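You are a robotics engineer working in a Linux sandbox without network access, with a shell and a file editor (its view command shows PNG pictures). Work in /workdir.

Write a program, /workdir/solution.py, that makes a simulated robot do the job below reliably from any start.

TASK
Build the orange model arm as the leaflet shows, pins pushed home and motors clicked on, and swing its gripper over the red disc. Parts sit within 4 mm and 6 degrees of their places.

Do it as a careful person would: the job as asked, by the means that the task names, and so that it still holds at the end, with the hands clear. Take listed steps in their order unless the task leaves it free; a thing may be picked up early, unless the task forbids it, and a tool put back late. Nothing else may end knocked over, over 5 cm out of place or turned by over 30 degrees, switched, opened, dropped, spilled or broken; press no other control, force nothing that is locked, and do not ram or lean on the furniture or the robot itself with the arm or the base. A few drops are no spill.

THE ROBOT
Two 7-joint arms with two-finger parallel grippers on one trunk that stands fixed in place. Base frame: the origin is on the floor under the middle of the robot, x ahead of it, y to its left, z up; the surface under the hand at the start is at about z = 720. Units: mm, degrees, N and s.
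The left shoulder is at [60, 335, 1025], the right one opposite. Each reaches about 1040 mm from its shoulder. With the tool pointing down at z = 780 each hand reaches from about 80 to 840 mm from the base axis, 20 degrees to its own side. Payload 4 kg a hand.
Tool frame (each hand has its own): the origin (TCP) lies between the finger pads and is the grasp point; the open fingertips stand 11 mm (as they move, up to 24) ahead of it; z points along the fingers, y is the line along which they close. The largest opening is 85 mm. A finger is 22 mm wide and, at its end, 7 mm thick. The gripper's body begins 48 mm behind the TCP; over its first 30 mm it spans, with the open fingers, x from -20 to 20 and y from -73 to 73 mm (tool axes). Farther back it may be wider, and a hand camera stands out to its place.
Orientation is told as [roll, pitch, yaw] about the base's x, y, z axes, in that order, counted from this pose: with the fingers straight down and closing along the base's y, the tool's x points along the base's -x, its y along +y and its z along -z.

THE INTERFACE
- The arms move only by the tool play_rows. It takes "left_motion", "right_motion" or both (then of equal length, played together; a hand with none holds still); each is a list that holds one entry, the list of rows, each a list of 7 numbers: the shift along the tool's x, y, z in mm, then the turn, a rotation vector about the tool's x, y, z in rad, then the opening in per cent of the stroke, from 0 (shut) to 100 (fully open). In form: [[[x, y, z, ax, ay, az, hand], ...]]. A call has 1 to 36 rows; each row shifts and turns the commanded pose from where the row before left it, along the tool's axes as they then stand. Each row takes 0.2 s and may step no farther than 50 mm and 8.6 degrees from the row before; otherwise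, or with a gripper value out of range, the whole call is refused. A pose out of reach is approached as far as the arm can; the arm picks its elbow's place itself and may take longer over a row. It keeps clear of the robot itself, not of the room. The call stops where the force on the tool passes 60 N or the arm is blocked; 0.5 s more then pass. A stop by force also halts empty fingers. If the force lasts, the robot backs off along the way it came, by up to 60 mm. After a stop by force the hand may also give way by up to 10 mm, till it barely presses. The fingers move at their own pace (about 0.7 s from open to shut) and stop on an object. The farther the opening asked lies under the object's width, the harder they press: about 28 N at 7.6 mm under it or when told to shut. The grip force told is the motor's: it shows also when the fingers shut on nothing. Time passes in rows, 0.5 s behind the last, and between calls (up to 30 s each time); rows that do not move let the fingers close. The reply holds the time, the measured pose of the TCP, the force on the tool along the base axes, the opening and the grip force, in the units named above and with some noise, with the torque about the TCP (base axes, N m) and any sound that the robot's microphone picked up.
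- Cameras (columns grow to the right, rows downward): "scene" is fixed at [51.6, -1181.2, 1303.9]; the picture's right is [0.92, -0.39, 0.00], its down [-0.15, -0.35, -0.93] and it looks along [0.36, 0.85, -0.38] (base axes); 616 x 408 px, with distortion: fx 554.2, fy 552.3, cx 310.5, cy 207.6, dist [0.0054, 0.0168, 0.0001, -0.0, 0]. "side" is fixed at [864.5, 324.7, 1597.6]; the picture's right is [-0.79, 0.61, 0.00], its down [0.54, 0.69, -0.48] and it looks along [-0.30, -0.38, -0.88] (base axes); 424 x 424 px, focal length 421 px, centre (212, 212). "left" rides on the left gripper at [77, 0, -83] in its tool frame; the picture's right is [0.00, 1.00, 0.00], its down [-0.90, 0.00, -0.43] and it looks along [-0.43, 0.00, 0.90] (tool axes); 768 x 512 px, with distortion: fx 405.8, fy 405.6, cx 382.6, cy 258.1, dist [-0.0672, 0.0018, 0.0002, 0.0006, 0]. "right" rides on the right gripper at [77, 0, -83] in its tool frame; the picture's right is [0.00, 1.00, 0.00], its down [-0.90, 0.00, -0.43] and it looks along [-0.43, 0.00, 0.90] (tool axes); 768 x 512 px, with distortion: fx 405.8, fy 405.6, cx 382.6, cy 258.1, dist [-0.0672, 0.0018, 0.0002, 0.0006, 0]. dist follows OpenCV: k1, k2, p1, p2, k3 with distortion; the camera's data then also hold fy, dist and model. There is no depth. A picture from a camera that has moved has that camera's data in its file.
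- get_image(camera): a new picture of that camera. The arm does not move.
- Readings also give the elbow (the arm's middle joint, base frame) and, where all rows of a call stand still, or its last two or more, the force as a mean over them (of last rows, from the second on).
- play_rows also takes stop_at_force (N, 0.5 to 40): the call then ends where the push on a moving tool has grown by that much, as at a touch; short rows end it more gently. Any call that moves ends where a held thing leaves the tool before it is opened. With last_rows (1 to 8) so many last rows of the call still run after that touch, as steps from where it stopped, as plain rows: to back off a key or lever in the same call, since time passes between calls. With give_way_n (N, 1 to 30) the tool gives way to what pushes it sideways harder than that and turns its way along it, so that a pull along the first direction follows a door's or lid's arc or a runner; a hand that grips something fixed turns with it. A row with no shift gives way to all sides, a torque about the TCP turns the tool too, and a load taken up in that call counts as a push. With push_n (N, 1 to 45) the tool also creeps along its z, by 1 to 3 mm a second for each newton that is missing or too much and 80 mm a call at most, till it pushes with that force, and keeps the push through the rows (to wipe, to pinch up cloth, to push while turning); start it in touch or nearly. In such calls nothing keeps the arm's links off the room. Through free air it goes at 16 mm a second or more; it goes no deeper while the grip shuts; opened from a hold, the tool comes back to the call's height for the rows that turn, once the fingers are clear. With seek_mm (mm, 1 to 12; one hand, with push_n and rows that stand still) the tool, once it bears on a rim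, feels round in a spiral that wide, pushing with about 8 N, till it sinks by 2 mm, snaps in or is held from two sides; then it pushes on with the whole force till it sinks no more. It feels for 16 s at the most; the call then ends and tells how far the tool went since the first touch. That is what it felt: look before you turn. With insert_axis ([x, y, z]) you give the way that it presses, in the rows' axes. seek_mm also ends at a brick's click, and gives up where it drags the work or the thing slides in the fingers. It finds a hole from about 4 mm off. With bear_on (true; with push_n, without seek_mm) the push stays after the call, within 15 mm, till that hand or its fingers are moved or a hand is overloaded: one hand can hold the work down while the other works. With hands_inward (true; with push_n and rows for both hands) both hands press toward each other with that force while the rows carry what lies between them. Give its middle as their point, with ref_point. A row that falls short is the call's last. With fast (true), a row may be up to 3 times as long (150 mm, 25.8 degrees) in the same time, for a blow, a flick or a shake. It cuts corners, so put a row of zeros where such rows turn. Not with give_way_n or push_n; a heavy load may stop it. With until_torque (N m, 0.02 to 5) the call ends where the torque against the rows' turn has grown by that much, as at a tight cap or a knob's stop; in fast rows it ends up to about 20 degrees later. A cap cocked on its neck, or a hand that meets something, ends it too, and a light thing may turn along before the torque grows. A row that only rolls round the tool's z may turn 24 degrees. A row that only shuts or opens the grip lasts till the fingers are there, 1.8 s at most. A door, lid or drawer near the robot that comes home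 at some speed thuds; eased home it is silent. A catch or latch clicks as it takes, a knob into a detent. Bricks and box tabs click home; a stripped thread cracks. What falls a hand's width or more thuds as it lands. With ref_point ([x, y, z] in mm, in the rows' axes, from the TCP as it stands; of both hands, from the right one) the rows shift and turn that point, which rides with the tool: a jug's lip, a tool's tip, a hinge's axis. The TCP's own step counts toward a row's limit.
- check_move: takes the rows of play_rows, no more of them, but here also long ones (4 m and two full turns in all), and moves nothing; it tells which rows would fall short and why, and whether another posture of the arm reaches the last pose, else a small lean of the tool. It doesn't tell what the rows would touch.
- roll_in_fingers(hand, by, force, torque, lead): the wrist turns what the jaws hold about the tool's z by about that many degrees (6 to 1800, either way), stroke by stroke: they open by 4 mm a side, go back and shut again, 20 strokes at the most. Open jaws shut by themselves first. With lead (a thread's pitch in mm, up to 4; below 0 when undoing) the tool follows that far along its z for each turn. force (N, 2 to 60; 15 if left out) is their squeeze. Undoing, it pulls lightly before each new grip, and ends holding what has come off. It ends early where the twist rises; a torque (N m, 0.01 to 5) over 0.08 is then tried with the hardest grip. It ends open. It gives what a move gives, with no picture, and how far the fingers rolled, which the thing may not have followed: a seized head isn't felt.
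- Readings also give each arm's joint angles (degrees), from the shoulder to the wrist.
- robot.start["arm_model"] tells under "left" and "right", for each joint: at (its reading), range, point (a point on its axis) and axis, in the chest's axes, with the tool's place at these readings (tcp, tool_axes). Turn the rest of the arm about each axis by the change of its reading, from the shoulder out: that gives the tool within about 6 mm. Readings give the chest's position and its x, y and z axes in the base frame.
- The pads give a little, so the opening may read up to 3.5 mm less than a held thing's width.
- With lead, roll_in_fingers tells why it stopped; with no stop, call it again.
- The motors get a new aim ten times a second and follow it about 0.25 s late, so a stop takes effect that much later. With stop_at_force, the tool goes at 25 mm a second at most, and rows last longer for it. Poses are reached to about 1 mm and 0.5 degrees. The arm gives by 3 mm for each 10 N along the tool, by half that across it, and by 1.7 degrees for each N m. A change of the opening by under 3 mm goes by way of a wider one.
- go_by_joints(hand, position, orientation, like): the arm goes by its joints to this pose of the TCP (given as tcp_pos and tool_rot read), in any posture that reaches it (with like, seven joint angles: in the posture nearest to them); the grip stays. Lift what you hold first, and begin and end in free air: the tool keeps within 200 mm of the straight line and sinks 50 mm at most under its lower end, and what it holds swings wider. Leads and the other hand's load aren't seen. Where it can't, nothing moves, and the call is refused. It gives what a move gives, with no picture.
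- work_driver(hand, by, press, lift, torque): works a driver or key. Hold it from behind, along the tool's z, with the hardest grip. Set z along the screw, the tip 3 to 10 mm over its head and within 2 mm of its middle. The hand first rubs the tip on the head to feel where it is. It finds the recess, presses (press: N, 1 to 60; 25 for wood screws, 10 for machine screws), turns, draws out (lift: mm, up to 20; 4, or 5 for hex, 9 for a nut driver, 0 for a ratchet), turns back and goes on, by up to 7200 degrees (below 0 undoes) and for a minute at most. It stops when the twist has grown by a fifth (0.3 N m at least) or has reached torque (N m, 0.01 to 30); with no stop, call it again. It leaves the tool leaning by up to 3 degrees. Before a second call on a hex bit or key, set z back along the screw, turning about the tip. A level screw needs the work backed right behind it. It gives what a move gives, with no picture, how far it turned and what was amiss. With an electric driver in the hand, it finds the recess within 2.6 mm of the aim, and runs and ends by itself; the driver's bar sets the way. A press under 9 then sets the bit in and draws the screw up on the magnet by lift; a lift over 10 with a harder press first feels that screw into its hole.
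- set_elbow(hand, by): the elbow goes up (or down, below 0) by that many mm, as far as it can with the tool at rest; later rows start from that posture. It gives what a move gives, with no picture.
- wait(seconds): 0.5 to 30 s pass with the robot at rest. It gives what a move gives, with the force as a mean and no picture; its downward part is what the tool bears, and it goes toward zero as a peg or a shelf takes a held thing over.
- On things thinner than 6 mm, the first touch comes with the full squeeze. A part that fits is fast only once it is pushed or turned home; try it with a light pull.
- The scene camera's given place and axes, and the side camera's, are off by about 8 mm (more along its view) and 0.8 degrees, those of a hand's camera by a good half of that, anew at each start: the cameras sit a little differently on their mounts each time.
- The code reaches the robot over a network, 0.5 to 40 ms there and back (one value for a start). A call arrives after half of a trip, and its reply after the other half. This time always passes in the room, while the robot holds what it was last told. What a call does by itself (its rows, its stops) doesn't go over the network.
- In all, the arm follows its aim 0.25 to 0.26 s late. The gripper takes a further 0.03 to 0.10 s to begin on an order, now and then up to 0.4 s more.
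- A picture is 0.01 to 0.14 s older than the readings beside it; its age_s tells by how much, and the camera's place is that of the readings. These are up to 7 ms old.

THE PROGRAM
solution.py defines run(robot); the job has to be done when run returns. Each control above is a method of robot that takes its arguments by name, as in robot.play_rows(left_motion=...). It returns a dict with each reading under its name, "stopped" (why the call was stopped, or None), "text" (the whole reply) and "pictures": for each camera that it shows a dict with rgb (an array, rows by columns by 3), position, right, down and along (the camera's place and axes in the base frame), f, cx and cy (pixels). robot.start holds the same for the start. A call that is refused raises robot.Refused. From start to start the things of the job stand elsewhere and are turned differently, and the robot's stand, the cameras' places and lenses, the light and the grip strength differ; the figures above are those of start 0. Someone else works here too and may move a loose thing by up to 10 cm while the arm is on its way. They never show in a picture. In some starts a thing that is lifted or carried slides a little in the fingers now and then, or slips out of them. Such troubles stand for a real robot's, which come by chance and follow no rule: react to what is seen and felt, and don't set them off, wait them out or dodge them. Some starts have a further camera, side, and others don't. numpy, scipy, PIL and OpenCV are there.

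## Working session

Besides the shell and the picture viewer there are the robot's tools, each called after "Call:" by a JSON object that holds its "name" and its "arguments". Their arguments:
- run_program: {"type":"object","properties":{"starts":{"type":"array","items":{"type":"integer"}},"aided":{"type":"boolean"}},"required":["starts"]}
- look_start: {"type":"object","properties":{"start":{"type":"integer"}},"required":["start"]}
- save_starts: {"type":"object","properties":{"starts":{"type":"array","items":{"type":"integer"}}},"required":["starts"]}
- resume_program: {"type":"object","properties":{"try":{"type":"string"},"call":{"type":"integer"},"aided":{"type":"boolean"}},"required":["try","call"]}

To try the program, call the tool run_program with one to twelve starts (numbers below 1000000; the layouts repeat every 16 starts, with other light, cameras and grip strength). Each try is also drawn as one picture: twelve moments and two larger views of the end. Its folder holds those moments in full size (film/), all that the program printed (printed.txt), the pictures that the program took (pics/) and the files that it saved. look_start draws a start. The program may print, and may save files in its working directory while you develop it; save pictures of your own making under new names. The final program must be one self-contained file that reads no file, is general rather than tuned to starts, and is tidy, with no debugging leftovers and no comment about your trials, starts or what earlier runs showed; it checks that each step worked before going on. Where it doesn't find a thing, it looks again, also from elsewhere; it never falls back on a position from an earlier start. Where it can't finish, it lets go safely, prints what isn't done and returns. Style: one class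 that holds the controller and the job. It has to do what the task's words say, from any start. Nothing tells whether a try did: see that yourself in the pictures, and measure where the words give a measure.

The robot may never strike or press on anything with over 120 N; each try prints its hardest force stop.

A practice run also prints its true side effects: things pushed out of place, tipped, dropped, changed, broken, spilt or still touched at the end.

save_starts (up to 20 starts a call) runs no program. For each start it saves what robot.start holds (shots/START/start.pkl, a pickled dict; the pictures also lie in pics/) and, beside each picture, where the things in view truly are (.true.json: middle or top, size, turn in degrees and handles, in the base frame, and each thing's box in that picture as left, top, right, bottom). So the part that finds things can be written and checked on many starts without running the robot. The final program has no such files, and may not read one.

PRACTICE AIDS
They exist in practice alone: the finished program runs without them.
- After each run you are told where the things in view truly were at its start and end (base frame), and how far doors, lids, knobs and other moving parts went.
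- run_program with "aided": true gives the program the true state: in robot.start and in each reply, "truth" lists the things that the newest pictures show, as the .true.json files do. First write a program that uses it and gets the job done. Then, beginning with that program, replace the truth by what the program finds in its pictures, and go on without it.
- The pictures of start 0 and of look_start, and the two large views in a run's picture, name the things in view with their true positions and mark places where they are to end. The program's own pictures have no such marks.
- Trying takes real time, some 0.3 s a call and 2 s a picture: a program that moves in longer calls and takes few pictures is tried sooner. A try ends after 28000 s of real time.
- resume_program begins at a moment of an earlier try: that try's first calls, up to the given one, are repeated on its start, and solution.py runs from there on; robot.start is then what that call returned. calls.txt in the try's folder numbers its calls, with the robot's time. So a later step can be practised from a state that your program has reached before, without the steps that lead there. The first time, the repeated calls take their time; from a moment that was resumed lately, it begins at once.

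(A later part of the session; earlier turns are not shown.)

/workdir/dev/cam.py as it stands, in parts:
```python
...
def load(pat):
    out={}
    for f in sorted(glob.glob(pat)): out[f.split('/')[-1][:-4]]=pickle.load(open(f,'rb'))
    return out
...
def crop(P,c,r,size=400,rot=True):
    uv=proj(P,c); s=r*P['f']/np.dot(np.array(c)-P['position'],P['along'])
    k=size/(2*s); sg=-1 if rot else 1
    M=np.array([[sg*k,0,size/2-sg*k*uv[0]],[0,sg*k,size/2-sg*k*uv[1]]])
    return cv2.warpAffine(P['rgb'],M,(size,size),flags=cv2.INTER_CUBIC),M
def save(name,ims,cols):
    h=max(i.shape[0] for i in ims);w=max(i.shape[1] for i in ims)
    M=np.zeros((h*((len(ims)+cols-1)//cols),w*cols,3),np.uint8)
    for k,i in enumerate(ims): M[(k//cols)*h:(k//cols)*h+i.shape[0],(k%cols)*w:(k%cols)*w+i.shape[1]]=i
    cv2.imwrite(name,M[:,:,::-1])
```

```bash
cd /workdir; cat src/f_search.py src/g_builder.py
```

```text
# ---------------------------------------------------------------- finding things in pictures

SIGHTS = np.array([(np.sqrt(1 - z * z) * np.cos(2.39996 * k), np.sqrt(1 - z * z) * np.sin(2.39996 * k), z)
                   for k, z in enumerate(np.linspace(-0.996, 0.996, 240))])


def ramp(value, low, high):
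    return np.clip((value - low) / (high - low), 0, 1)


def paint_layers(image):
    """How well each pixel fits each paint. Glare washes colours out, so pale pixels count a little for them."""
    hue, rich, bright = cv2.split(cv2.cvtColor(image / 255, cv2.COLOR_RGB2HSV))
    light = bright / np.median(bright[::4, ::4])
    dull = ramp(rich * np.minimum(light, 1), 0.3, 0.18)
    washed = 0.3 * ramp(rich, 0.25, 0.12) * ramp(light, 0.95, 1.15)
    coloured = [np.maximum(washed, ramp(abs((hue - middle + 180) % 360 - 180), width + 8, width)
                           * ramp(rich, least, least + 0.12) * ramp(light, 0.15, 0.3))
                for middle, width, least in ((26, 14, 0.22), (352, 12, 0.16), (218, 16, 0.15))]
    return np.dstack(coloured + [dull * ramp(light, 0.85, 0.6), dull * ramp(light, 0.3, 0.5)]).astype(np.float32)


def edge_layers(image, known):
    """How well each pixel lies near an edge in each of eight directions, leaving out the known edges."""
    image = cv2.GaussianBlur(image, (0, 0), 0.6)
    gx, gy = (cv2.Sobel(image, -1, *order, scale=1 / 8) for order in ((1, 0), (0, 1)))
    xx, yy, xy = (gx * gx).mean(2), (gy * gy).mean(2), (gx * gy).mean(2)
    strength, doubled = ramp(np.sqrt(xx + yy), 1.5, 6), np.arctan2(2 * xy, xx - yy)
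    for u, v in np.round(known).astype(int):
        strength[max(v - 2, 0):v + 3, max(u - 2, 0):u + 3] = 0
    layers = [cv2.GaussianBlur(cv2.dilate(strength * ramp(np.cos(doubled - k * np.pi / 4), 0.5, 0.9), np.ones((3, 3))),
                               (0, 0), 1.0) for k in range(8)]
    return np.dstack([layers[k] - 0.4 * layers[k - 4] for k in range(8)])


def template(thing, sight):
    """Edge points and painted points of a thing as seen from one of the SIGHTS."""
    if sight not in thing.templates:
        eye = thing.form.middle + 350 * SIGHTS[sight]
        line = outline(thing.form, eye, thing.form.radius / 25)
        share = np.cumsum(line.weight * (1 + line.rim))
        edge = np.searchsorted(share, (np.arange(48) + 0.5) / 48 * share[-1])
        some = np.arange(0, len(thing.cloud), len(thing.cloud) // 150)
        shown = some[~hidden(thing.form, thing.cloud[some], eye)]
        shown = shown[np.linspace(0, len(shown) - 1, 16).astype(int)]
        thing.templates[sight] = line.points[edge], line.along[edge], thing.cloud[shown], thing.paints[shown]
    return thing.templates[sight]


def look_up(view, layers, scale, points, layer, unseen):
    uv = pixels(view, points)
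    u, v = (np.clip((uv[..., k] + 0.5) * scale, 0, layers.shape[1 - k] - 1).astype(int) for k in (0, 1))
    return np.where(inside(view, uv), layers[v, u, layer], unseen).mean(-1)


def match(view, thing, turns, spots, pitch, others=(), count=4):
    """Tries a thing in each of the turns, shifted to each of the spots (pitch mm apart). Gives the likeliest poses."""
    to_camera = inverse(view.camera)
    middles = apply(to_camera, spots + apply(turns[0], thing.form.middle))
    seen = inside(view, pixels(view, middles), -0.3 * thing.form.radius)
    for form, T, _ in view.screens:
        to_screen = inverse(T) @ view.camera
        seen[seen] = ~hidden(form, apply(to_screen, middles[seen]), to_screen[:3, 3])
    if not seen.any():
        return []
    spots, middles = spots[seen], middles[seen]
    scale = min(1.0, 3.2 * np.median(middles[:, 2]) / view.focal[0] / pitch)
    image = cv2.resize(view.image, None, fx=scale, fy=scale, interpolation=cv2.INTER_AREA)
    known = np.vstack([np.zeros((0, 2))] + [trace(view, form, T, others, 3 / scale).uv for form, T in others])
    paints, edges = paint_layers(image), edge_layers(image, known * scale)
    size = int(thing.form.radius * view.focal[0] / np.median(middles[:, 2]) * scale) | 1
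    promise = np.dstack([cv2.blur(paints[..., thing.paint], (size, size)), cv2.blur(edges.max(2), (2 * size, 2 * size))])
    keep = np.all([look_up(view, promise, scale, middles[:, None], k, 0.5) > 0.07 for k in (0, 1)], 0)
    spots, found = spots[keep], []
    offsets = spots @ to_camera[:3, :3].T
    for T in turns if len(spots) else ():
        C = to_camera @ T
        sights = np.argmax(-(apply(C, thing.form.middle) + offsets) @ C[:3, :3] @ SIGHTS.T.astype(np.float32), 1)
        for sight in np.unique(sights):
            points, along, painted, paint = template(thing, sight)
            group = np.nonzero(sights == sight)[0]
            colour = look_up(view, paints, scale, apply(C, painted) + offsets[group, None], paint, 0.5)
            group, colour = group[colour > 0.3], colour[colour > 0.3]
            if len(group):
                points = apply(C, points) + offsets[group, None]
                centre = points.mean(0)
                run = pixels(view, centre + along @ C[:3, :3].T) - pixels(view, centre)
                direction = np.round(np.arctan2(run[:, 0], -run[:, 1]) * 8 / np.pi).astype(int) % 8
                score = look_up(view, edges, scale, points, direction, 0.25) * (0.3 + 0.7 * colour)
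                found += [(score[k], pose(spots[group[k]]) @ T) for k in np.argsort(-score)[:2]]
    best = []
    for score, T in sorted(found, key=lambda entry: -entry[0])[:200]:
        if score > 0.15 and len(best) < count and all(misfit(thing, T, other) > 3 * pitch for other in best):
            best.append(T)
    return best


def misfit(thing, A, B):
    """How far (mm) the ends of a thing lie apart between two poses, whichever way round it looks the same."""
    ends = thing.form.middle + np.vstack([np.eye(3), -np.eye(3)]) * thing.form.reach
    if thing.is_round:
        return np.linalg.norm(apply(A, ends[[2, 5]]) - apply(B, ends[[2, 5]]), axis=1).max()
    return min(np.linalg.norm(apply(A, ends) - apply(B @ twin, ends), axis=1).max() for twin in thing.twins)


def rate(views, thing, T, others=()):
    """From 0 to 1, how well the views bear out a thing at pose T, and how much of it they show."""
    scores, shares = [], []
    for view in views:
        line = trace(view, thing.form, T, others)
        if len(line.uv) < 8:
            continue
        offset, strength = find_edges(view, line, 2.5)
        at, along = line.uv + offset[:, None] * line.normal, line.normal[:, ::-1] * (0.5, -0.5)
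        askew = np.sqrt(np.mean((sample(view.image, at + along) - sample(view.image, at - along)) ** 2, 1))
        hits = ramp(strength, 1.5, 5) * ramp(abs(offset), 1.8, 0.8) * ramp(askew / (strength + 1), 0.7, 0.35)
        some = np.arange(0, len(thing.cloud), len(thing.cloud) // 200)
        some = some[~hidden(thing.form, thing.cloud[some], inverse(line.C)[:3, 3])]
        uv = pixels(view, apply(line.C, thing.cloud[some]))
        shown = inside(view, uv) & ~covered(view, apply(T, thing.cloud[some]), others)
        if shown.any():
            u, v = np.round(uv[shown]).astype(int).T
            colour = view.paints[v, u, thing.paints[some[shown]]].mean()
            scores.append(np.average(hits, weights=line.weight * (1 + line.rim)) * min(1, 0.25 + colour))
            shares.append(shown.mean())
    shares = np.array(shares) ** 2
    return (np.dot(scores, shares) / (shares.sum() + 0.04), np.sqrt(shares.sum())) if scores else (0.0, 0.0)


def calibrate(views, form, seen, mounts):
    """Fits a fixed shape's pose and the cameras' mounts together, from its pose as seen in each view."""
    T, hands = seen[0], list(mounts)
    information = np.diag(1 / np.array([30, 30, 30, 1e-4, 1e-4, 0.2] + 2 * [5, 5, 5, 0.01, 0.01, 0.01]) ** 2)
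    T = pose(T[:3, 3], turn(Z, heading(T[:3, 0]))[:3, :3])
    for reach in (2, 4, 3, 2, 2):
        slopes, offsets, weights = [], [], []
        for view, P in zip(views, seen):
            row = edge_equations(view, trace(view, form, P), reach)
            slopes.append(np.hstack([row.by_shape] + [row.by_camera * (hand == view.hand) for hand in hands]))
            offsets.append(row.offset + row.by_shape @ to_step(inverse(T) @ P))
            weights.append(row.weight)
        pull = np.concatenate([np.zeros(6)] + [-to_step(mounts[hand]) for hand in hands])
        change = robust_step(np.vstack(slopes), np.concatenate(offsets), np.concatenate(weights), information, pull,
                             reach / 2.5 if seen[0] is T else 10)
        T = T @ from_step(change[:6])
        seen = [T] * len(views)
        mounts = {hand: mounts[hand] @ from_step(change[6 + 6 * k:]) for k, hand in enumerate(hands)}
        for view in views:
            view.camera = view.told @ mounts[view.hand]
    return T, mounts


# ---------------------------------------------------------------- the job

OTHER = {"left": "right", "right": "left"}
OPEN = 85.0
HOVER = 70.0
FIXTURES = ("plate", "stand", "leaflet")
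RESTING = (15, 15, 0.03, 0.03, 0.03, 12)
LEANING = (8, 8, 8, 10, 10, 10)
FOUND = 0.55


def cheapest(costs, judge, bound=np.inf):
    """The best option below the bound, where judge(k) makes option k with a cost of at least costs[k], or None."""
    best = None
    for k in np.argsort(costs):
        if costs[k] >= bound:
            break
        option = judge(k)
        if option and option.cost < bound:
            best, bound = option, option.cost
    return best


def grid(xs, ys, zs):
    return np.stack(np.meshgrid(xs, ys, zs), -1).reshape(-1, 3).astype(float)


class Builder:
    """Finds the parts of the model arm, puts them together as the leaflet shows, and swings the arm over the disc."""

    def __init__(self, robot):
        self.robot, self.reading = robot, robot.start
        self.kit = make_kit()
        self.arms = {hand: measure_arm(robot.start, hand) for hand in SIDE}
        self.aim = {hand: self.tool(hand) for hand in SIDE}
        self.opening = dict.fromkeys(SIDE, OPEN)
        self.mounts = {hand: np.eye(4) for hand in SIDE}
        self.table = 720.0
        self.unknown_height = 250.0
        self.swing = 0.0
        self.places = {}
        self.held = {}
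        self.built = []

    # ------------------------------------------------------------ moving

    def tool(self, hand):
        return from_angles(self.reading[hand + "_tcp_pos"], self.reading[hand + "_tool_rot"])

    def width(self, hand):
        return float(np.clip(self.reading[hand + "_grip_width"], 0, OPEN))

    def play(self, hand, poses, **options):
        """Runs the tool through the poses. False if it was stopped or fell short."""
        for first in range(0, len(poses), 36):
            chain = [self.aim[hand], *poses[first:first + 36]]
            rows = [[*map(float, to_step(inverse(a) @ b)), 100 * self.opening[hand] / OPEN]
                    for a, b in zip(chain, chain[1:])]
            self.reading = self.robot.play_rows(**{hand + "_motion": [rows]}, **options)
            through = not self.reading["stopped"] and "out of reach" not in self.reading["text"]
            self.aim[hand] = chain[-1] if through else self.tool(hand)
            if not through:
                return False
        return True

    @staticmethod
    def line(A, B, pace=40.0, long_way=False):
        distance, degrees = apart(A, B)
        count = max(distance / pace, (360 - degrees if long_way else degrees) / 7, 1)
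        while True:
            poses = between(A, B, int(np.ceil(count)), long_way)
            if max(apart(a, b)[1] for a, b in zip([A, *poses], poses)) < 8.3:
                return list(poses)
            count *= 1.15

    def move(self, hand, T, pace=25.0, **options):
        return self.play(hand, self.line(self.aim[hand], T, pace), **options)

    def set_fingers(self, hand, opening):
        if abs(opening - self.opening[hand]) > 0.5:
            self.opening[hand] = float(opening)
            self.play(hand, [self.aim[hand]] * 2)

    def creep(self, hand, T, way, stages=(6, 3, 1)):
        """Comes up to T along a way, correcting at each stage what friction in the joints has left over."""
        for back in (*stages, 0, 0, 0):
            self.aim[hand] = self.tool(hand)
            error = T[:3, 3] - self.aim[hand][:3, 3]
            if back == 0 and np.linalg.norm(error - way * (error @ way)) < 0.4 and abs(error @ way) < 0.9:
                break
            if not self.move(hand, shift(*(-way * back)) @ T, 6, stop_at_force=5):
                return False
        return True

    def strain(self, hand, poses):
        """What it costs the arm to hold each pose: tilt, joints near their limits, reaching across. inf: out of reach."""
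        arm, poses = self.arms[hand], np.asarray(poses)
        flat = poses.reshape(-1, 4, 4)
        cost = np.full(len(flat), np.inf)
        wrist = flat[:, :3, 3] - arm.hand * flat[:, :3, 2]
        tilt, across = angle(flat[:, :3, 2], -Z), -arm.side * wrist[:, 1]
        near = (np.linalg.norm(wrist - arm.shoulder, axis=1) < arm.upper + arm.fore) & (tilt < 125) & (across < 260)
        if near.any():
            bent = postures(arm, flat[near])
            room = (bent.room - abs(np.degrees(SWIVELS) - 25) / 15).max(1)
            room = np.minimum(room, arm.limits[6, 1] - abs(bent.joints[:, USUAL, 6]))
            cost[near] = np.where(room > 3, (tilt[near] / 35) ** 2 + ramp(room, 15, 3) * 3
                                  + ramp(across[near], -150, 260) * 1.5, np.inf)
        return cost.reshape(poses.shape[:-2])

    def scenery(self, *but):
        return [(self.kit[name].form, T) for name, T in self.places.items() if name not in but]

    def obstacles(self, *but):
        """Points on every known thing, and a fence where the neighbours' benches begin."""
        clouds = [apply(T, self.kit[name].cloud) for name, T in self.places.items() if name not in but]
        if "plate" in self.places:
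            fence = grid([-440, -420, 500, 520, 560, 600], np.arange(-100, 400, 15), np.arange(10, 101, 15))
            clouds.append(apply(self.places["plate"], fence))
        return np.vstack([np.zeros((0, 3))] + clouds)

    def height(self, form, T):
        return (form.points @ T[2, :3]).min() + T[2, 3] - self.table - self.unknown_height

    def clearance(self, hand, T, points, limit):
        """How far the hand and its load would stay from the points and the table."""
        bodies = [(hand_shape(round(self.width(hand))), T)]
        if hand in self.held:
            bodies.append((self.kit[self.held[hand].name].form, T @ inverse(self.held[hand].pose)))
        for form, P in bodies:
            limit = gap(form, P, points, min(limit, self.height(form, P)))
        return limit

    def routes(self, hand, start, goal):
        """Ways from start to goal that keep clear of things, the lowest first: straight, or up, across and down."""
        other = OTHER[hand]
        points = [self.obstacles(), apply(self.tool(other), hand_skin(round(self.width(other))))]
        if other in self.held:
            points.append(apply(self.tool(other) @ inverse(self.held[other].pose), self.kit[self.held[other].name].cloud))
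        points, arm = np.vstack(points), self.arms[hand]
        ends = [self.clearance(hand, T, points, 25) - 1.5 for T in (start, goal)]
        for lift in (None, 0, 30, 60, 100, 150, 210):
            corners = [start.copy(), goal.copy()]
            if lift is not None:
                corners[0][2, 3] = corners[1][2, 3] = max(start[2, 3], goal[2, 3]) + lift
            up, down = self.line(start, corners[0], 30), self.line(corners[1], goal, 30)
            for long_way in (False, True):
                across = self.line(*corners, long_way=long_way)
                bent = postures(arm, [start] + up + across + down)
                if (bent.room.max(1)[1:].min() < min(1, bent.room[0].max() - 1)
                        or abs(np.diff(bent.joints[:, USUAL, 6])).max() > 200):
                    continue
                needs = [(T, end) for part, end in zip((up, down), ends) for T in part]
                for T in across:
                    away = [apart(T, end) for end in (start, goal)]
                    needs.append((T, min(22, *(end + 0.3 * mm + 0.5 * degrees for end, (mm, degrees) in zip(ends, away)))))
                if all(self.clearance(hand, T, points, need + 1) > need for T, need in needs):
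                    yield [leg + leg[-1:] for leg, A in zip((up, across, down), (start, *corners))
                           if len(leg) > 1 or max(apart(A, leg[0])) > 0.01]

    def reachable(self, hand, poses):
        chain = [self.aim[hand], *poses[::-(len(poses) // 34 + 1)][::-1]]
        rows = [[*map(float, to_step(inverse(a) @ b)), 100 * self.opening[hand] / OPEN] for a, b in zip(chain, chain[1:])]
        try:
            return not self.robot.check_move(**{hand + "_motion": [rows]}).get(hand + " hand would fall short")
        except self.robot.Refused:
            return False

    def travel(self, hand, goal, detour=True):
        """Takes the hand through free air to the goal. False if it doesn't get there or loses its load."""
        if apart(self.aim[hand], self.tool(hand))[0] > 3:
            self.aim[hand] = self.tool(hand)
        for legs in itertools.islice(self.routes(hand, self.aim[hand], goal), 4):
            poses = sum(legs, [])
            if not poses or self.reachable(hand, poses):
                return self.play(hand, poses) and apart(self.tool(hand), goal)[0] < 8
        home = from_angles((470, 200 * SIDE[hand], self.table + 330), (0, 0, 90 * SIDE[hand]))
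        return detour and self.travel(hand, home, False) and self.travel(hand, goal, False)

    def park(self, hand):
        goal = from_angles((370, 450 * SIDE[hand], self.table + 280), (0, 0, 70 * SIDE[hand]))
        return apart(self.tool(hand), goal)[0] < 30 or self.travel(hand, goal)

    # ------------------------------------------------------------ seeing

    def view_of(self, hand, picture):
        view = make_view(picture)
        view.hand, view.tool, view.camera = hand, self.tool(hand), view.told @ self.mounts[hand]
        view.screens = [(hand_shape(round(self.width(each))), self.tool(each), 0.5) for each in SIDE]
        view.screens[hand == "right"] = (shape(view.screens[hand == "right"][0].solids[:9]), view.tool, 0.5)
        return view

    def look(self, hand):
        return self.view_of(hand, self.robot.get_image(camera=hand)["pictures"][hand])

    def look_at(self, target, distance, unlike=(), hands=tuple(SIDE), slants=(10, 30), name=None):
        """Takes a picture of a spot, from a free place that differs from the views given. None if there is none."""
        eyes = [turn(Z, way) @ turn(Y, slant) @ shift(z=distance) for slant in slants for way in range(0, 360, 30)]
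        poses = np.array([pose(target) @ eye @ turn(X, 180) @ roll @ inverse(CAMERA) for eye in eyes for roll in ROUND[::2]])
        hands = [hand for hand in hands if hand not in self.held]
        points, spots = self.obstacles(), target + grid(*[(-12, 12)] * 2, (0, 15))
        costs = []
        for hand in hands:
            cost = self.strain(hand, poses) + np.array([np.dot(apart(self.aim[hand], T), (1 / 400, 1 / 120)) for T in poses])
            for view in unlike:
                cost += 4 * ramp(angle((poses @ CAMERA)[:, :3, 3] - target, view.camera[:3, 3] - target), 45, 10)
                cost += 3 * (view.hand == hand) * ramp(np.array([apart(view.tool, T)[1] for T in poses]), 90, 20)
            costs.append(cost)
        costs = np.concatenate(costs + [np.zeros(0)])

        def judge(k):
            hand, T = hands[k // len(poses)], poses[k % len(poses)]
            eye = SimpleNamespace(screens=[], camera=T @ CAMERA)
            if min(gap(hand_shape(round(OPEN)), T, points, 26), self.height(hand_shape(round(OPEN)), T)) > 25:
                return SimpleNamespace(k=k, hand=hand, pose=T,
                                       cost=costs[k] + 8 * covered(eye, spots, self.scenery(name, "plate")).mean())

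        for _ in range(3):
            best = cheapest(costs, judge)
            if best is None:
                return None
            if self.park(OTHER[best.hand]) and self.travel(best.hand, best.pose):
                self.set_fingers(best.hand, OPEN)
                return self.look(best.hand)
            costs[best.k] = np.inf
        return None

    def middle(self, name, T=None):
        return apply(self.places[name] if T is None else T, self.kit[name].form.middle)

    def refine(self, name, views, T, spread, reaches=(6, 4, 2.5, 2, 2), axes=None, others=None):
        """Fits a thing to the views from pose T; the spread is along the room's axes, or those given."""
        thing, others = self.kit[name], self.scenery(name) if others is None else others
        frame = inverse(T) @ (pose(self.middle(name, T)) if axes is None else axes)
        T = fit(views, thing.form, T, spread, others, reaches, frame)
        score, share = rate(views, thing, T, others)
        return SimpleNamespace(pose=T, score=score, share=share)

    def overlaps(self, name, T):
        """Whether a thing at T would lie deep in the table or in another known thing."""
        cloud = apply(T, self.kit[name].cloud[::5])
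        return cloud[:, 2].min() < self.table - 3 or any(gap(form, P, cloud, 0) < -3.5 for form, P in self.scenery(name))

    def settle_on(self, name, views, T):
        """The best fit near T: lying flat, or else leaning on something."""
        flat = self.refine(name, views, T, RESTING)
        if flat.score < 0.8 and flat.score > 0.2 and name not in FIXTURES:
            if gap(self.kit[name].form, flat.pose, self.obstacles(name), 6) < 6:
                leaning = self.refine(name, views, flat.pose, LEANING, (10, 8, 6, 4, 2.5, 2, 2))
                if leaning.score > flat.score + 0.05:
                    return leaning
        return flat

    def search(self, name, views, rests, around=None, radius=np.inf):
        """Looks for a thing in the views, lying on the table or the plate in one of the rests."""
        thing, pitch = self.kit[name], 6.0 if name in ("plate", "leaflet") else 3.0
        spots = grid(np.arange(300, 1000, pitch), np.arange(-750, 700, pitch), [self.table])
        if around is not None:
            spots = spots[np.linalg.norm(spots[:, :2] - around[:2], axis=1) < radius]
        if "plate" in self.places and name not in FIXTURES:
            x, y, _ = apply(inverse(self.places["plate"]), spots).T
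            spots[:, 2] += 10 * ((abs(x - 70) < 125) & (abs(y) < 60))
            spots = spots[(x > -430) & (x < 560)]
        best = SimpleNamespace(pose=None, score=0.0, share=0.0)
        for rest in rests:
            rest = shift(*-apply(rest, thing.form.middle)[:2]) @ rest
            radius = np.linalg.norm(apply(rest, thing.form.points)[:, :2], axis=1).max()
            repeats = sum(angle(twin[:3, :3] @ rest[2, :3], rest[2, :3]) < 1 for twin in thing.twins)
            yaws = np.arange(0, 360 / repeats, min(15, np.degrees(1.5 * pitch / radius)))
            if name in FIXTURES:
                yaws = yaws[abs((yaws - heading(-Y if name != "leaflet" else X) + 180) % 360 - 180) < 25]
            turns = [turn(Z, yaw) @ rest for yaw in yaws]
            tried = []
            for view in views:
                for T in match(view, thing, turns, spots, pitch, self.scenery(name), 3):
                    if all(misfit(thing, T, other) > 5 for other in tried):
                        tried.append(T)
                        first = self.refine(name, [view], T, RESTING, (6, 4, 2.5))
                        if first.score > 0.25:
                            found = self.settle_on(name, views, first.pose)
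                            tried.append(found.pose)
                            if found.score > best.score and found.share > 0.45 and not self.overlaps(name, found.pose):
                                best = found
                if best.score > 0.8:
                    return best
        return best

    def survey(self):
        """Finds the plate, gauges both hand cameras on it, and looks over the whole bench."""
        views = [self.view_of(hand, self.robot.start["pictures"][hand]) for hand in SIDE]
        for hand in ("right", "left", "right", "left"):
            found = max((self.search("plate", [view], self.kit["plate"].rests) for view in views[-2:]), key=lambda f: f.score)
            if found.score > 0.35:
                break
            views += filter(None, [self.look_at(np.array([620, 0, self.table]), 480, views, [hand])])
        else:
            raise RuntimeError("the base plate was not found")
        self.places["plate"], centre = found.pose, self.middle("plate", found.pose)
        self.places["leaflet"] = pose((centre[0] + 130, centre[1], self.table))
        self.unknown_height = 120.0
        gauges = []
        for hand in SIDE:
            for count in range(3):
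                gauges += filter(None, [self.look_at(centre, 320, gauges, [hand], (15, 30))])
            for x in (450, 760):
                target = np.array([x, centre[1] + 300 * SIDE[hand], self.table])
                views += filter(None, [self.look_at(target, 400, [], [hand], (10, 25, 40))])
        return views, gauges
```

```bash
cd /workdir; cat dev/base.py dev/harness.py dev/mk.sh dev/x2.py dev/cam.py dev/mont.py dev/last.sh; ls runs/010_start0 runs/010_start0/pics shots/0 shots/0/pics; cat shots/0/pics/*left*.true.json | head -c 2500
```

```text
import glob,pickle,time,json,os,sys
for f in sorted(glob.glob('/workdir/src/[a-g]_*.py')): exec(compile(open(f).read(),f,'exec'))
sys.path.insert(0,'/workdir/dev'); import cam
np.set_printoptions(suppress=True,linewidth=170,precision=2)
def dots(v,forms,c=None,r=None,size=500):
    if c is None: M=np.array([[-1,0,767.],[0,-1,511]]); sz=(768,512)
    else:
        uv=pixels(v,apply(inverse(v.camera),c)); s=r*v.focal[0]/apply(inverse(v.camera),c)[2]; k=size/(2*s)
        M=np.array([[-k,0,size/2+k*uv[0]],[0,-k,size/2+k*uv[1]]]); sz=(size,size)
    im=cv2.warpAffine(v.rgb,M,sz,flags=cv2.INTER_CUBIC)
    for f,T in forms:
        l=trace(v,f,T,spacing=2.5 if c is not None else 4)
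        for p,rim in zip(l.uv@M[:,:2].T+M[:,2],l.rim): cv2.circle(im,tuple(int(round(x*8)) for x in p),7,(0,255,0) if rim else (0,255,255),-1,cv2.LINE_AA,3)
    return im
def pview(P,mount=None):
    v=make_view(P); v.hand=P['cam']; v.rgb=P['rgb']; v.last=P['last']
    v.tool=from_angles(P['last'][v.hand+'_tcp_pos'],P['last'][v.hand+'_tool_rot']); v.opening=P['last'][v.hand+'_grip_width']
    if mount: v.camera=v.told@mount[v.hand]
    return v
_mk=make_kit; _K=[]
def make_kit():
    if not _K: _K.append(_mk())
    return _K[0]
class Fake:
    """kinematic stand-in"""
    class Refused(Exception): pass
    def __init__(s,start):
        s.start=start; s.L={k:v for k,v in start.items() if k!='pictures'}; s.n=0; s.rows=0
    def play_rows(s,**kw):
        s.L=dict(s.L); s.n+=1
        for h in SIDE:
            if h+'_motion' in kw:
                T=from_angles(s.L[h+'_tcp_pos'],s.L[h+'_tool_rot'])
                assert len(kw[h+'_motion'][0])<=36
                for r in kw[h+'_motion'][0]:
                    assert np.linalg.norm(r[:3])<=50 and np.degrees(np.linalg.norm(r[3:6]))<=8.6,r
                    T=T@from_step(np.array(r)); s.rows+=1
                s.L[h+'_tcp_pos']=T[:3,3].tolist(); s.L[h+'_tool_rot']=to_angles(T).tolist(); s.L[h+'_grip_width']=r[6]*.85
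        return s.L
    def check_move(s,**kw): return {}
    def get_image(s,camera):
        P=dict(s.start['pictures'][camera]); C=from_angles(s.L[camera+'_tcp_pos'],s.L[camera+'_tool_rot'])@CAMERA
        P.update(position=C[:3,3],right=C[:3,0],down=C[:3,1],along=C[:3,2]); return {'pictures':{camera:P}}
def shot(k): return pickle.load(open(f'/workdir/shots/{k}/start.pkl','rb'))


# ================= dev harness
import pickle,time,os,traceback
np.set_printoptions(suppress=True,linewidth=200,precision=1)
class Spy:
    def __init__(s,r): s.r=r; s.start=r.start; s.Refused=r.Refused; s.n=0; s.t=0; s.t0=time.time(); s.wall=0; s.verbose=True
    def __getattr__(s,name):
        f=getattr(s.r,name)
        def call(**kw):
            t=time.time()
            try: L=f(**kw)
            except s.Refused as e: print('   REFUSED',name,str(e)[:200]); s.n+=1; raise
            s.wall+=time.time()-t; s.n+=1; s.t=L.get('time',s.t)
            if name=='check_move':
                if any('fall short' in k and v for k,v in L.items()): print('   check:',L['text'][:300].replace('\n',' | '))
            elif name!='get_image':
                h=kw.get('hand') or ('left' if 'left_motion' in kw else 'right')
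                extra=[l[:150] for l in L['text'].split('\n') if not any(l.startswith(k) for k in('time','left_','right_','chest')) and 'joints allow' not in l]
                opt={k:v for k,v in kw.items() if 'motion' not in k}
                if s.verbose or extra: print(f"   #{s.n} {s.t:.0f}s {h[0]} {len(kw.get(h+'_motion',[[]])[0])}",opt or '',L[h+'_tcp_pos'],L[h+'_tool_rot'],'F',L.get(h+'_mean force',L[h+'_force']),'w',L[h+'_grip_width'],L[h+'_gripper_force'],*extra)
            return L
        return call
def dump_view(b,hand,P,name):
    P=dict(P); P['last']={k:v for k,v in b.reading.items() if k!='pictures'}; P['cam']=hand
    P['state']={k:getattr(b,k) for k in('mounts','places','held','built','table')}
    P['rgb']=cv2.imencode('.png',P['rgb'])[1]
    pickle.dump(P,open(name+'.pkl','wb'))
_view_of=Builder.view_of
def view_of(b,hand,P):
    v=_view_of(b,hand,P); v.name=f'v{b.robot.n:03d}{hand[0]}'
    if isinstance(b.robot,Spy): dump_view(b,hand,P,v.name); print('   pic',v.name)
    return v
Builder.view_of=view_of
#!/bin/bash
cd /workdir; cat src/[a-g]_*.py dev/harness.py "$@" > solution.py; python3 -m py_compile solution.py; rm -rf __pycache__
def run(robot):
    r=Spy(robot); b=Builder(r); print('init',time.time()-r.t0)
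    views,gauges=b.survey()
    print([v.name for v in gauges],'real',time.time()-r.t0,'robot',r.wall)
import numpy as np, pickle, glob, cv2
from scipy.spatial.transform import Rotation as Rot
def load(pat):
    out={}
    for f in sorted(glob.glob(pat)): out[f.split('/')[-1][:-4]]=pickle.load(open(f,'rb'))
    return out
def camR(P): return Rot.from_matrix(np.array([P['right'],P['down'],P['along']]).T).as_matrix()
def proj(P,X,d=np.zeros(6)):
    R=camR(P); c=P['position']+R@d[:3]; R=R@Rot.from_rotvec(d[3:]).as_matrix()
    Y=(np.asarray(X,float)-c)@R; x=Y[...,0]/Y[...,2]; y=Y[...,1]/Y[...,2]
    k1,k2,p1,p2,k3=P.get('dist',np.zeros(5)); r=x*x+y*y; k=1+r*(k1+r*(k2+r*k3))
    return np.stack([P['f']*(x*k+2*p1*x*y+p2*(r+2*x*x))+P['cx'],P.get('fy',P['f'])*(y*k+p1*(r+2*y*y)+2*p2*x*y)+P['cy']],-1)
def crop(P,c,r,size=400,rot=True):
    uv=proj(P,c); s=r*P['f']/np.dot(np.array(c)-P['position'],P['along'])
    k=size/(2*s); sg=-1 if rot else 1
    M=np.array([[sg*k,0,size/2-sg*k*uv[0]],[0,sg*k,size/2-sg*k*uv[1]]])
    return cv2.warpAffine(P['rgb'],M,(size,size),flags=cv2.INTER_CUBIC),M
def save(name,ims,cols):
    h=max(i.shape[0] for i in ims);w=max(i.shape[1] for i in ims)
    M=np.zeros((h*((len(ims)+cols-1)//cols),w*cols,3),np.uint8)
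    for k,i in enumerate(ims): M[(k//cols)*h:(k//cols)*h+i.shape[0],(k%cols)*w:(k%cols)*w+i.shape[1]]=i
    cv2.imwrite(name,M[:,:,::-1])
import sys
from PIL import Image
# usage: mont.py out cols scale rot files...
out,cols,sc,rot=sys.argv[1],int(sys.argv[2]),float(sys.argv[3]),int(sys.argv[4])
ims=[Image.open(f).convert('RGB').rotate(rot,expand=True) for f in sys.argv[5:]]
ims=[i.resize((int(i.width*sc),int(i.height*sc)),Image.LANCZOS) for i in ims]
w=max(i.width for i in ims);h=max(i.height for i in ims)
M=Image.new('RGB',(w*cols,h*((len(ims)+cols-1)//cols)))
for k,i in enumerate(ims): M.paste(i,((k%cols)*w,(k//cols)*h))
M.save(out)
d=$(ls -d /workdir/runs/* | tail -1); echo $d; grep -v '^     q\|travel' $d/printed.txt | cut -c1-${1:-330}
runs/010_start0:
calls.txt
film
film.png
pics
printed.txt
solution.py
v000l.pkl
v000r.pkl
v005l.pkl
v008l.pkl
v011l.pkl
v014l.pkl
v017l.pkl
v022r.pkl
v025r.pkl
v028r.pkl
v031r.pkl
v034r.pkl

runs/010_start0/pics:
000_left.json
000_left.png
000_right.json
000_right.png
000_scene.json
000_scene.png
000_side.json
000_side.png
006_left.json
006_left.png
010_left.json
010_left.png
014_left.json
014_left.png
017_left.json
017_left.png
021_left.json
021_left.png
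028_right.json
028_right.png
031_right.json
031_right.png
035_right.json
035_right.png
038_right.json
038_right.png
042_right.json
042_right.png

shots/0:
pics
start.pkl

shots/0/pics:
000_left.json
000_left.png
000_left.true.json
000_right.json
000_right.png
000_right.true.json
000_scene.json
000_scene.png
000_scene.true.json
000_side.json
000_side.png
000_side.true.json
{"time_s": 0.0, "things": [{"name": "disc post", "centre": [402.0, -77.0, 754.0], "size": [30.0, 30.0, 69.0], "yaw": -27.0, "tilt": 0, "foot_top_z": [720.0, 789.0], "box": [32, 5, 117, 53]}, {"name": "disc cradle", "centre": [429.0, -250.0, 730.0], "size": [46.0, 46.0, 20.0], "yaw": 20.0, "tilt": 0, "foot_top_z": [720.0, 739.0]}, {"name": "model disc", "centre": [586.0, -274.0, 729.0], "size": [58.0, 58.0, 19.0], "yaw": -32.0, "tilt": 0, "foot_top_z": [720.0, 739.0], "box": [-18, 218, -2, 262]}, {"name": "arm pedestal", "centre": [382.0, 0.0, 743.0], "size": [58.0, 58.0, 46.0], "yaw": -17.0, "tilt": 0, "foot_top_z": [720.0, 766.0], "box": [128, -17, 216, 37]}, {"name": "arm turret", "centre": [437.0, 197.0, 748.0], "size": [75.0, 58.0, 56.0], "yaw": -50.0, "tilt": 0, "foot_top_z": [720.0, 776.0], "box": [377, 16, 469, 108]}, {"name": "lower arm", "centre": [829.0, 142.0, 734.0], "size": [46.0, 28.0, 127.0], "yaw": 159.0, "tilt": 90, "foot_top_z": [720.0, 748.0], "box": [316, 386, 415, 440]}, {"name": "joint pin", "centre": [666.0, 215.0, 740.0], "size": [22.0, 22.0, 48.0], "yaw": -90.0, "tilt": 115, "foot_top_z": [720.0, 760.0], "box": [421, 280, 443, 327]}, {"name": "forearm", "centre": [690.0, -289.0, 742.0], "size": [230.0, 32.0, 45.0], "yaw": -104.0, "tilt": 0, "foot_top_z": [720.0, 765.0], "box": [-17, 306, 95, 358]}, {"name": "joint pin", "centre": [665.0, 145.0, 739.0], "size": [22.0, 22.0, 48.0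], "yaw": -90.0, "tilt": 114, "foot_top_z": [720.0, 759.0], "box": [354, 280, 375, 327]}, {"name": "model gripper", "centre": [711.0, -93.0, 760.0], "size": [28.0, 26.0, 80.0], "yaw": 111.0, "tilt": 0, "foot_top_z": [720.0, 800.0], "box": [105, 325, 168, 391]}, {"name": "cable conduit", "centre": [476.0, -407.0, 743.0], "size": [96.0, 18.0, 46.0], "yaw": -37.0, "tilt": 0, "foot_top_z": [720.0, 766.0]}, {"name": "model motor", "centre": [451.0, 17.0, 735.0], "size": [24.0, 24.0, 30.0], "yaw": 142.0, "tilt": 0, "foot_top_z": [720.0, 750.0], "box": [185, 68, 227, 101]}, {"name": "model motor", "centre": [507.0, -258.0, 735.0], "size": [24.0, 24.0, 30.0], "yaw": -147.0, "tilt": 0, "foot_top_z": [720.0, 750.0]}, {"name": "green plug", "centre": [550.0, -518.0, 728.0], "size": [16.0, 16.0, 56.0], "yaw": -90.0, "tilt": 90, "foot_top_z": [720.0, 736.0]}, {"name": "green lead", "centre": [443.0, -555.0, 723.0], "corners": [[390.0, -524.0, 722.0], [388.0, -581.0, 722.0], [524.0, -592.0, 728.0], [524.0, -518.0, 728.0]], "top_z": 728.0}, {"name": "model arm leaflet", "ce
```

View /workdir/runs/002_start0/pics/003_right.png

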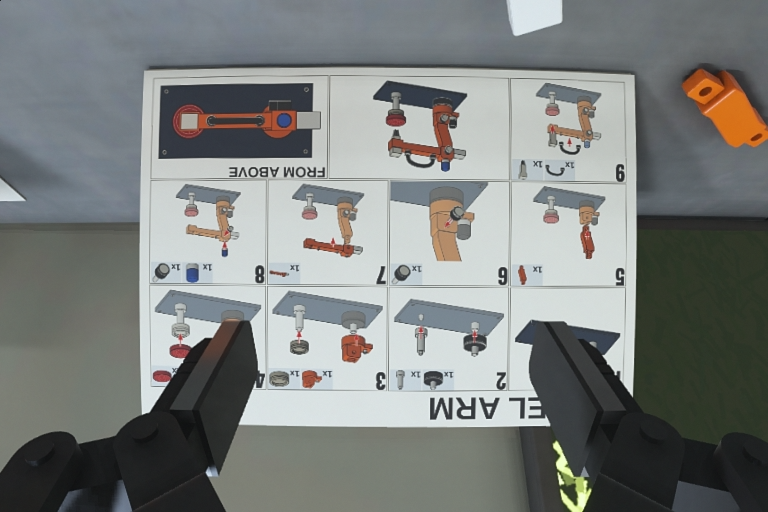

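View /workdir/start0/pics/000_scene.png

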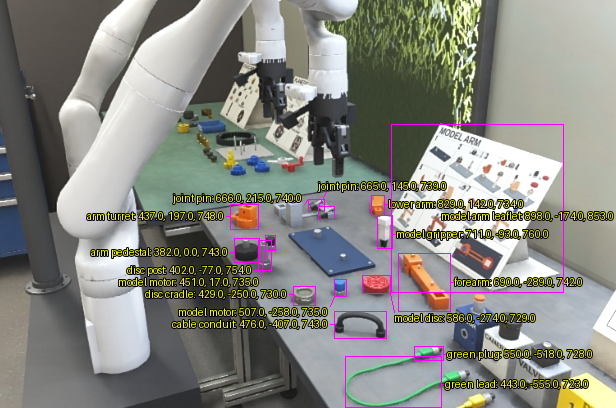

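```bash
cd /workdir; for s in 0 5 13 15; do python3 dev/mont.py v/s$s.png 4 0.5 180 $(ls runs/010_start$s/pics/*_{left,right}.png | sort); done; cat shots/0/pics/000_left.true.json | python3 -c "
import json,sys
for t in json.load(sys.stdin)['things']: print(t)"
```

```text
{'name': 'disc post', 'centre': [402.0, -77.0, 754.0], 'size': [30.0, 30.0, 69.0], 'yaw': -27.0, 'tilt': 0, 'foot_top_z': [720.0, 789.0], 'box': [32, 5, 117, 53]}
{'name': 'disc cradle', 'centre': [429.0, -250.0, 730.0], 'size': [46.0, 46.0, 20.0], 'yaw': 20.0, 'tilt': 0, 'foot_top_z': [720.0, 739.0]}
{'name': 'model disc', 'centre': [586.0, -274.0, 729.0], 'size': [58.0, 58.0, 19.0], 'yaw': -32.0, 'tilt': 0, 'foot_top_z': [720.0, 739.0], 'box': [-18, 218, -2, 262]}
{'name': 'arm pedestal', 'centre': [382.0, 0.0, 743.0], 'size': [58.0, 58.0, 46.0], 'yaw': -17.0, 'tilt': 0, 'foot_top_z': [720.0, 766.0], 'box': [128, -17, 216, 37]}
{'name': 'arm turret', 'centre': [437.0, 197.0, 748.0], 'size': [75.0, 58.0, 56.0], 'yaw': -50.0, 'tilt': 0, 'foot_top_z': [720.0, 776.0], 'box': [377, 16, 469, 108]}
{'name': 'lower arm', 'centre': [829.0, 142.0, 734.0], 'size': [46.0, 28.0, 127.0], 'yaw': 159.0, 'tilt': 90, 'foot_top_z': [720.0, 748.0], 'box': [316, 386, 415, 440]}
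{'name': 'joint pin', 'centre': [666.0, 215.0, 740.0], 'size': [22.0, 22.0, 48.0], 'yaw': -90.0, 'tilt': 115, 'foot_top_z': [720.0, 760.0], 'box': [421, 280, 443, 327]}
{'name': 'forearm', 'centre': [690.0, -289.0, 742.0], 'size': [230.0, 32.0, 45.0], 'yaw': -104.0, 'tilt': 0, 'foot_top_z': [720.0, 765.0], 'box': [-17, 306, 95, 358]}
{'name': 'joint pin', 'centre': [665.0, 145.0, 739.0], 'size': [22.0, 22.0, 48.0], 'yaw': -90.0, 'tilt': 114, 'foot_top_z': [720.0, 759.0], 'box': [354, 280, 375, 327]}
{'name': 'model gripper', 'centre': [711.0, -93.0, 760.0], 'size': [28.0, 26.0, 80.0], 'yaw': 111.0, 'tilt': 0, 'foot_top_z': [720.0, 800.0], 'box': [105, 325, 168, 391]}
{'name': 'cable conduit', 'centre': [476.0, -407.0, 743.0], 'size': [96.0, 18.0, 46.0], 'yaw': -37.0, 'tilt': 0, 'foot_top_z': [720.0, 766.0]}
{'name': 'model motor', 'centre': [451.0, 17.0, 735.0], 'size': [24.0, 24.0, 30.0], 'yaw': 142.0, 'tilt': 0, 'foot_top_z': [720.0, 750.0], 'box': [185, 68, 227, 101]}
{'name': 'model motor', 'centre': [507.0, -258.0, 735.0], 'size': [24.0, 24.0, 30.0], 'yaw': -147.0, 'tilt': 0, 'foot_top_z': [720.0, 750.0]}
{'name': 'green plug', 'centre': [550.0, -518.0, 728.0], 'size': [16.0, 16.0, 56.0], 'yaw': -90.0, 'tilt': 90, 'foot_top_z': [720.0, 736.0]}
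{'name': 'green lead', 'centre': [443.0, -555.0, 723.0], 'corners': [[390.0, -524.0, 722.0], [388.0, -581.0, 722.0], [524.0, -592.0, 728.0], [524.0, -518.0, 728.0]], 'top_z': 728.0}
{'name': 'model arm leaflet', 'centre': [898.0, -174.0, 853.0], 'size': [420.0, 193.0, 265.0], 'yaw': -90.0, 'tilt': 0, 'foot_top_z': [720.0, 985.0], 'box': [-15, 382, 298, 536]}
```

View /workdir/v/s13.png

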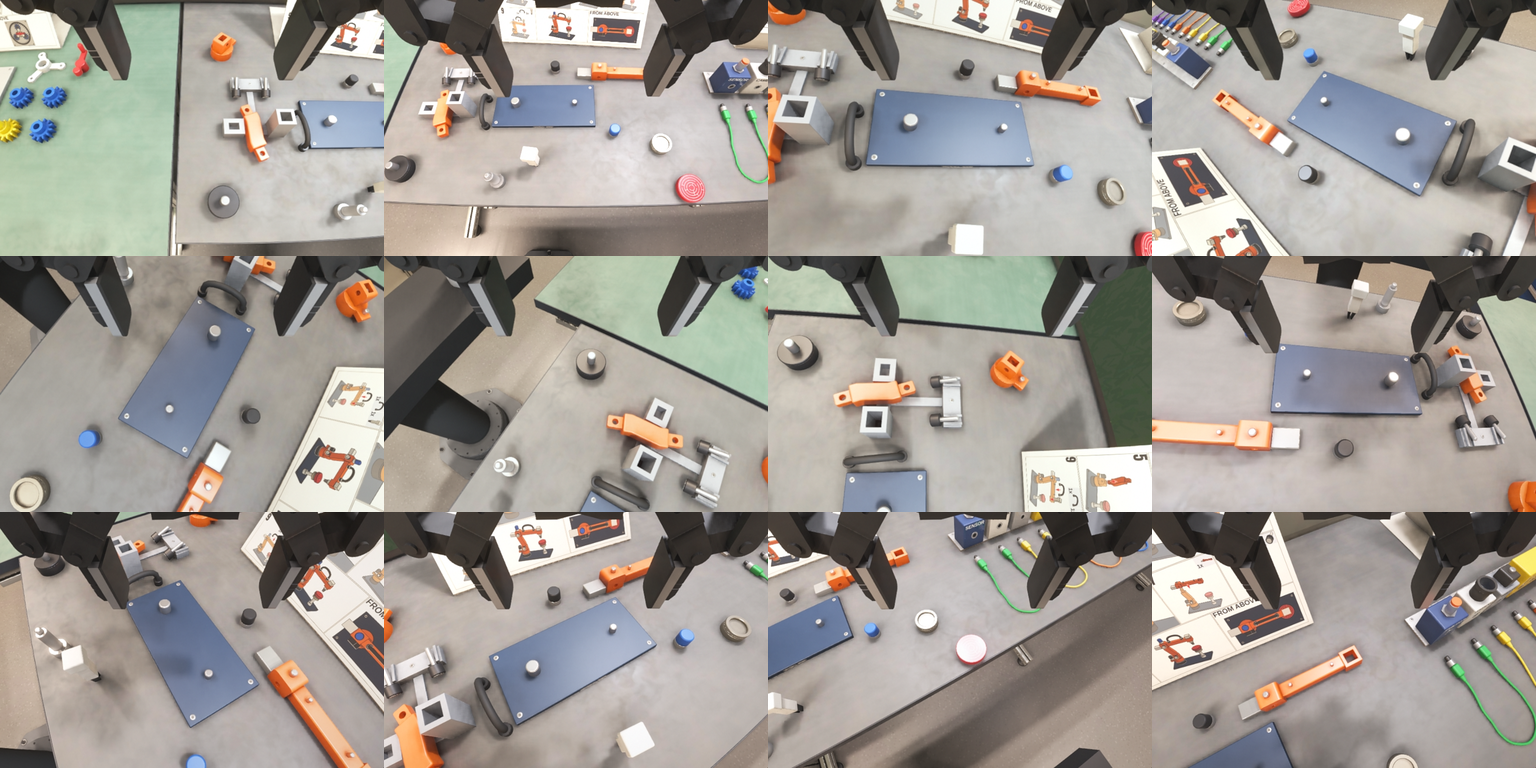

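```bash
cd /workdir; cat > dev/t11.py <<'E'
import sys,pickle,json,glob,numpy as np,cv2
sys.path.insert(0,'dev'); import cam
ims=[]
for k in range(16):
    S=pickle.load(open(f'shots/{k}/start.pkl','rb'))
    tr={}
    for f in glob.glob(f'shots/{k}/pics/*.true.json'):
        for t in json.load(open(f))['things']: tr[t['name']]=t
    L=tr.get('model arm leaflet')
    P=S['pictures']['scene']
    print(k,L['centre'],L['yaw'],L['size'], list(S['pictures']))
    ims.append(cam.crop(P,np.array(L['centre']),230,380,False)[0])
cam.save('v/leaf.png',ims,4)
E
python3 dev/t11.py
```

```text
0 [898.0, -174.0, 853.0] -90.0 [420.0, 193.0, 265.0] ['scene', 'right', 'left', 'side']Traceback (most recent call last):
  File "/workdir/dev/t11.py", line 11, in <module>
    print(k,L['centre'],L['yaw'],L['size'], list(S['pictures']))
            ~^^^^^^^^^^
TypeError: 'NoneType' object is not subscriptable
```

View /workdir/v/leaf.png

```text
The path /workdir/v/leaf.png does not exist. Please provide a valid path.
```

```bash
cd /workdir; sed -i "s/    L=tr.get('model arm leaflet')/    L=tr.get('model arm leaflet') or dict(centre=[900,-150,853],yaw=None,size=list(tr))/" dev/t11.py; python3 dev/t11.py | cut -c1-250
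```

```text
0 [898.0, -174.0, 853.0] -90.0 [420.0, 193.0, 265.0] ['scene', 'right', 'left', 'side']
1 [900, -150, 853] None ['disc post', 'disc cradle', 'model disc', 'arm pedestal', 'arm turret', 'lower arm', 'joint pin', 'forearm', 'model gripper', 'cable conduit', 'model motor'] ['scene', 'right', 'left', 'side']
2 [900, -150, 853] None ['disc post', 'disc cradle', 'model disc', 'arm pedestal', 'arm turret', 'lower arm', 'joint pin', 'forearm', 'model gripper', 'cable conduit', 'model motor', 'planet gear'] ['scene', 'right', 'left', 'side']
3 [900, -150, 853] None ['disc post', 'disc cradle', 'model disc', 'arm pedestal', 'arm turret', 'lower arm', 'joint pin', 'forearm', 'model gripper', 'cable conduit', 'model motor', 'green plug', 'green lead'] ['scene', 'right', 'left', 'side']
4 [901.0, -20.0, 853.0] -90.0 [420.0, 193.0, 265.0] ['scene', 'right', 'left', 'side']
5 [900, -150, 853] None ['disc post', 'disc cradle', 'model disc', 'arm pedestal', 'arm turret', 'lower arm', 'joint pin', 'forearm', 'model gripper', 'cable conduit', 'model motor'] ['scene', 'right', 'left', 'side']
6 [900, -150, 853] None ['disc post', 'disc cradle', 'model disc', 'arm pedestal', 'arm turret', 'lower arm', 'joint pin', 'forearm', 'model gripper', 'cable conduit', 'model motor'] ['scene', 'right', 'left', 'side']
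7 [892.0, -104.0, 853.0] -88.0 [420.0, 193.0, 265.0] ['scene', 'right', 'left', 'side']
8 [900, -150, 853] None ['disc post', 'disc cradle', 'model disc', 'arm pedestal', 'arm turret', 'lower arm', 'joint pin', 'forearm', 'model gripper', 'cable conduit', 'model motor', 'green plug', 'green lead'] ['scene', 'right', 'left', 'side']
9 [902.0, -98.0, 853.0] -96.0 [420.0, 193.0, 265.0] ['scene', 'right', 'left', 'side']
10 [900, -150, 853] None ['disc post', 'disc cradle', 'model disc', 'arm pedestal', 'arm turret', 'lower arm', 'joint pin', 'forearm', 'model gripper', 'cable conduit', 'model motor'] ['scene', 'right', 'left', 'side']
11 [900, -150, 853] None ['disc post', 'disc cradle', 'model disc', 'arm pedestal', 'arm turret', 'lower arm', 'joint pin', 'forearm', 'model gripper', 'cable conduit', 'model motor', 'green plug'] ['scene', 'right', 'left', 'side']
12 [900, -150, 853] None ['disc post', 'disc cradle', 'model disc', 'arm pedestal', 'arm turret', 'lower arm', 'joint pin', 'forearm', 'model gripper', 'cable conduit', 'model motor'] ['scene', 'right', 'left', 'side']
13 [900, -150, 853] None ['disc post', 'disc cradle', 'model disc', 'arm pedestal', 'arm turret', 'lower arm', 'joint pin', 'forearm', 'model gripper', 'cable conduit', 'model motor'] ['scene', 'right', 'left', 'side']
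14 [900, -150, 853] None ['disc post', 'disc cradle', 'model disc', 'arm pedestal', 'arm turret', 'lower arm', 'joint pin', 'forearm', 'model gripper', 'cable conduit', 'model motor', 'green plug', 'green lead'] ['scene', 'right', 'left', 'side']
15 [900, -150, 853] None ['disc post', 'disc cradle', 'model disc', 'arm pedestal', 'arm turret', 'lower arm', 'joint pin', 'forearm', 'model gripper', 'cable conduit', 'model motor', 'green plug'] ['scene', 'right', 'left', 'side']
```

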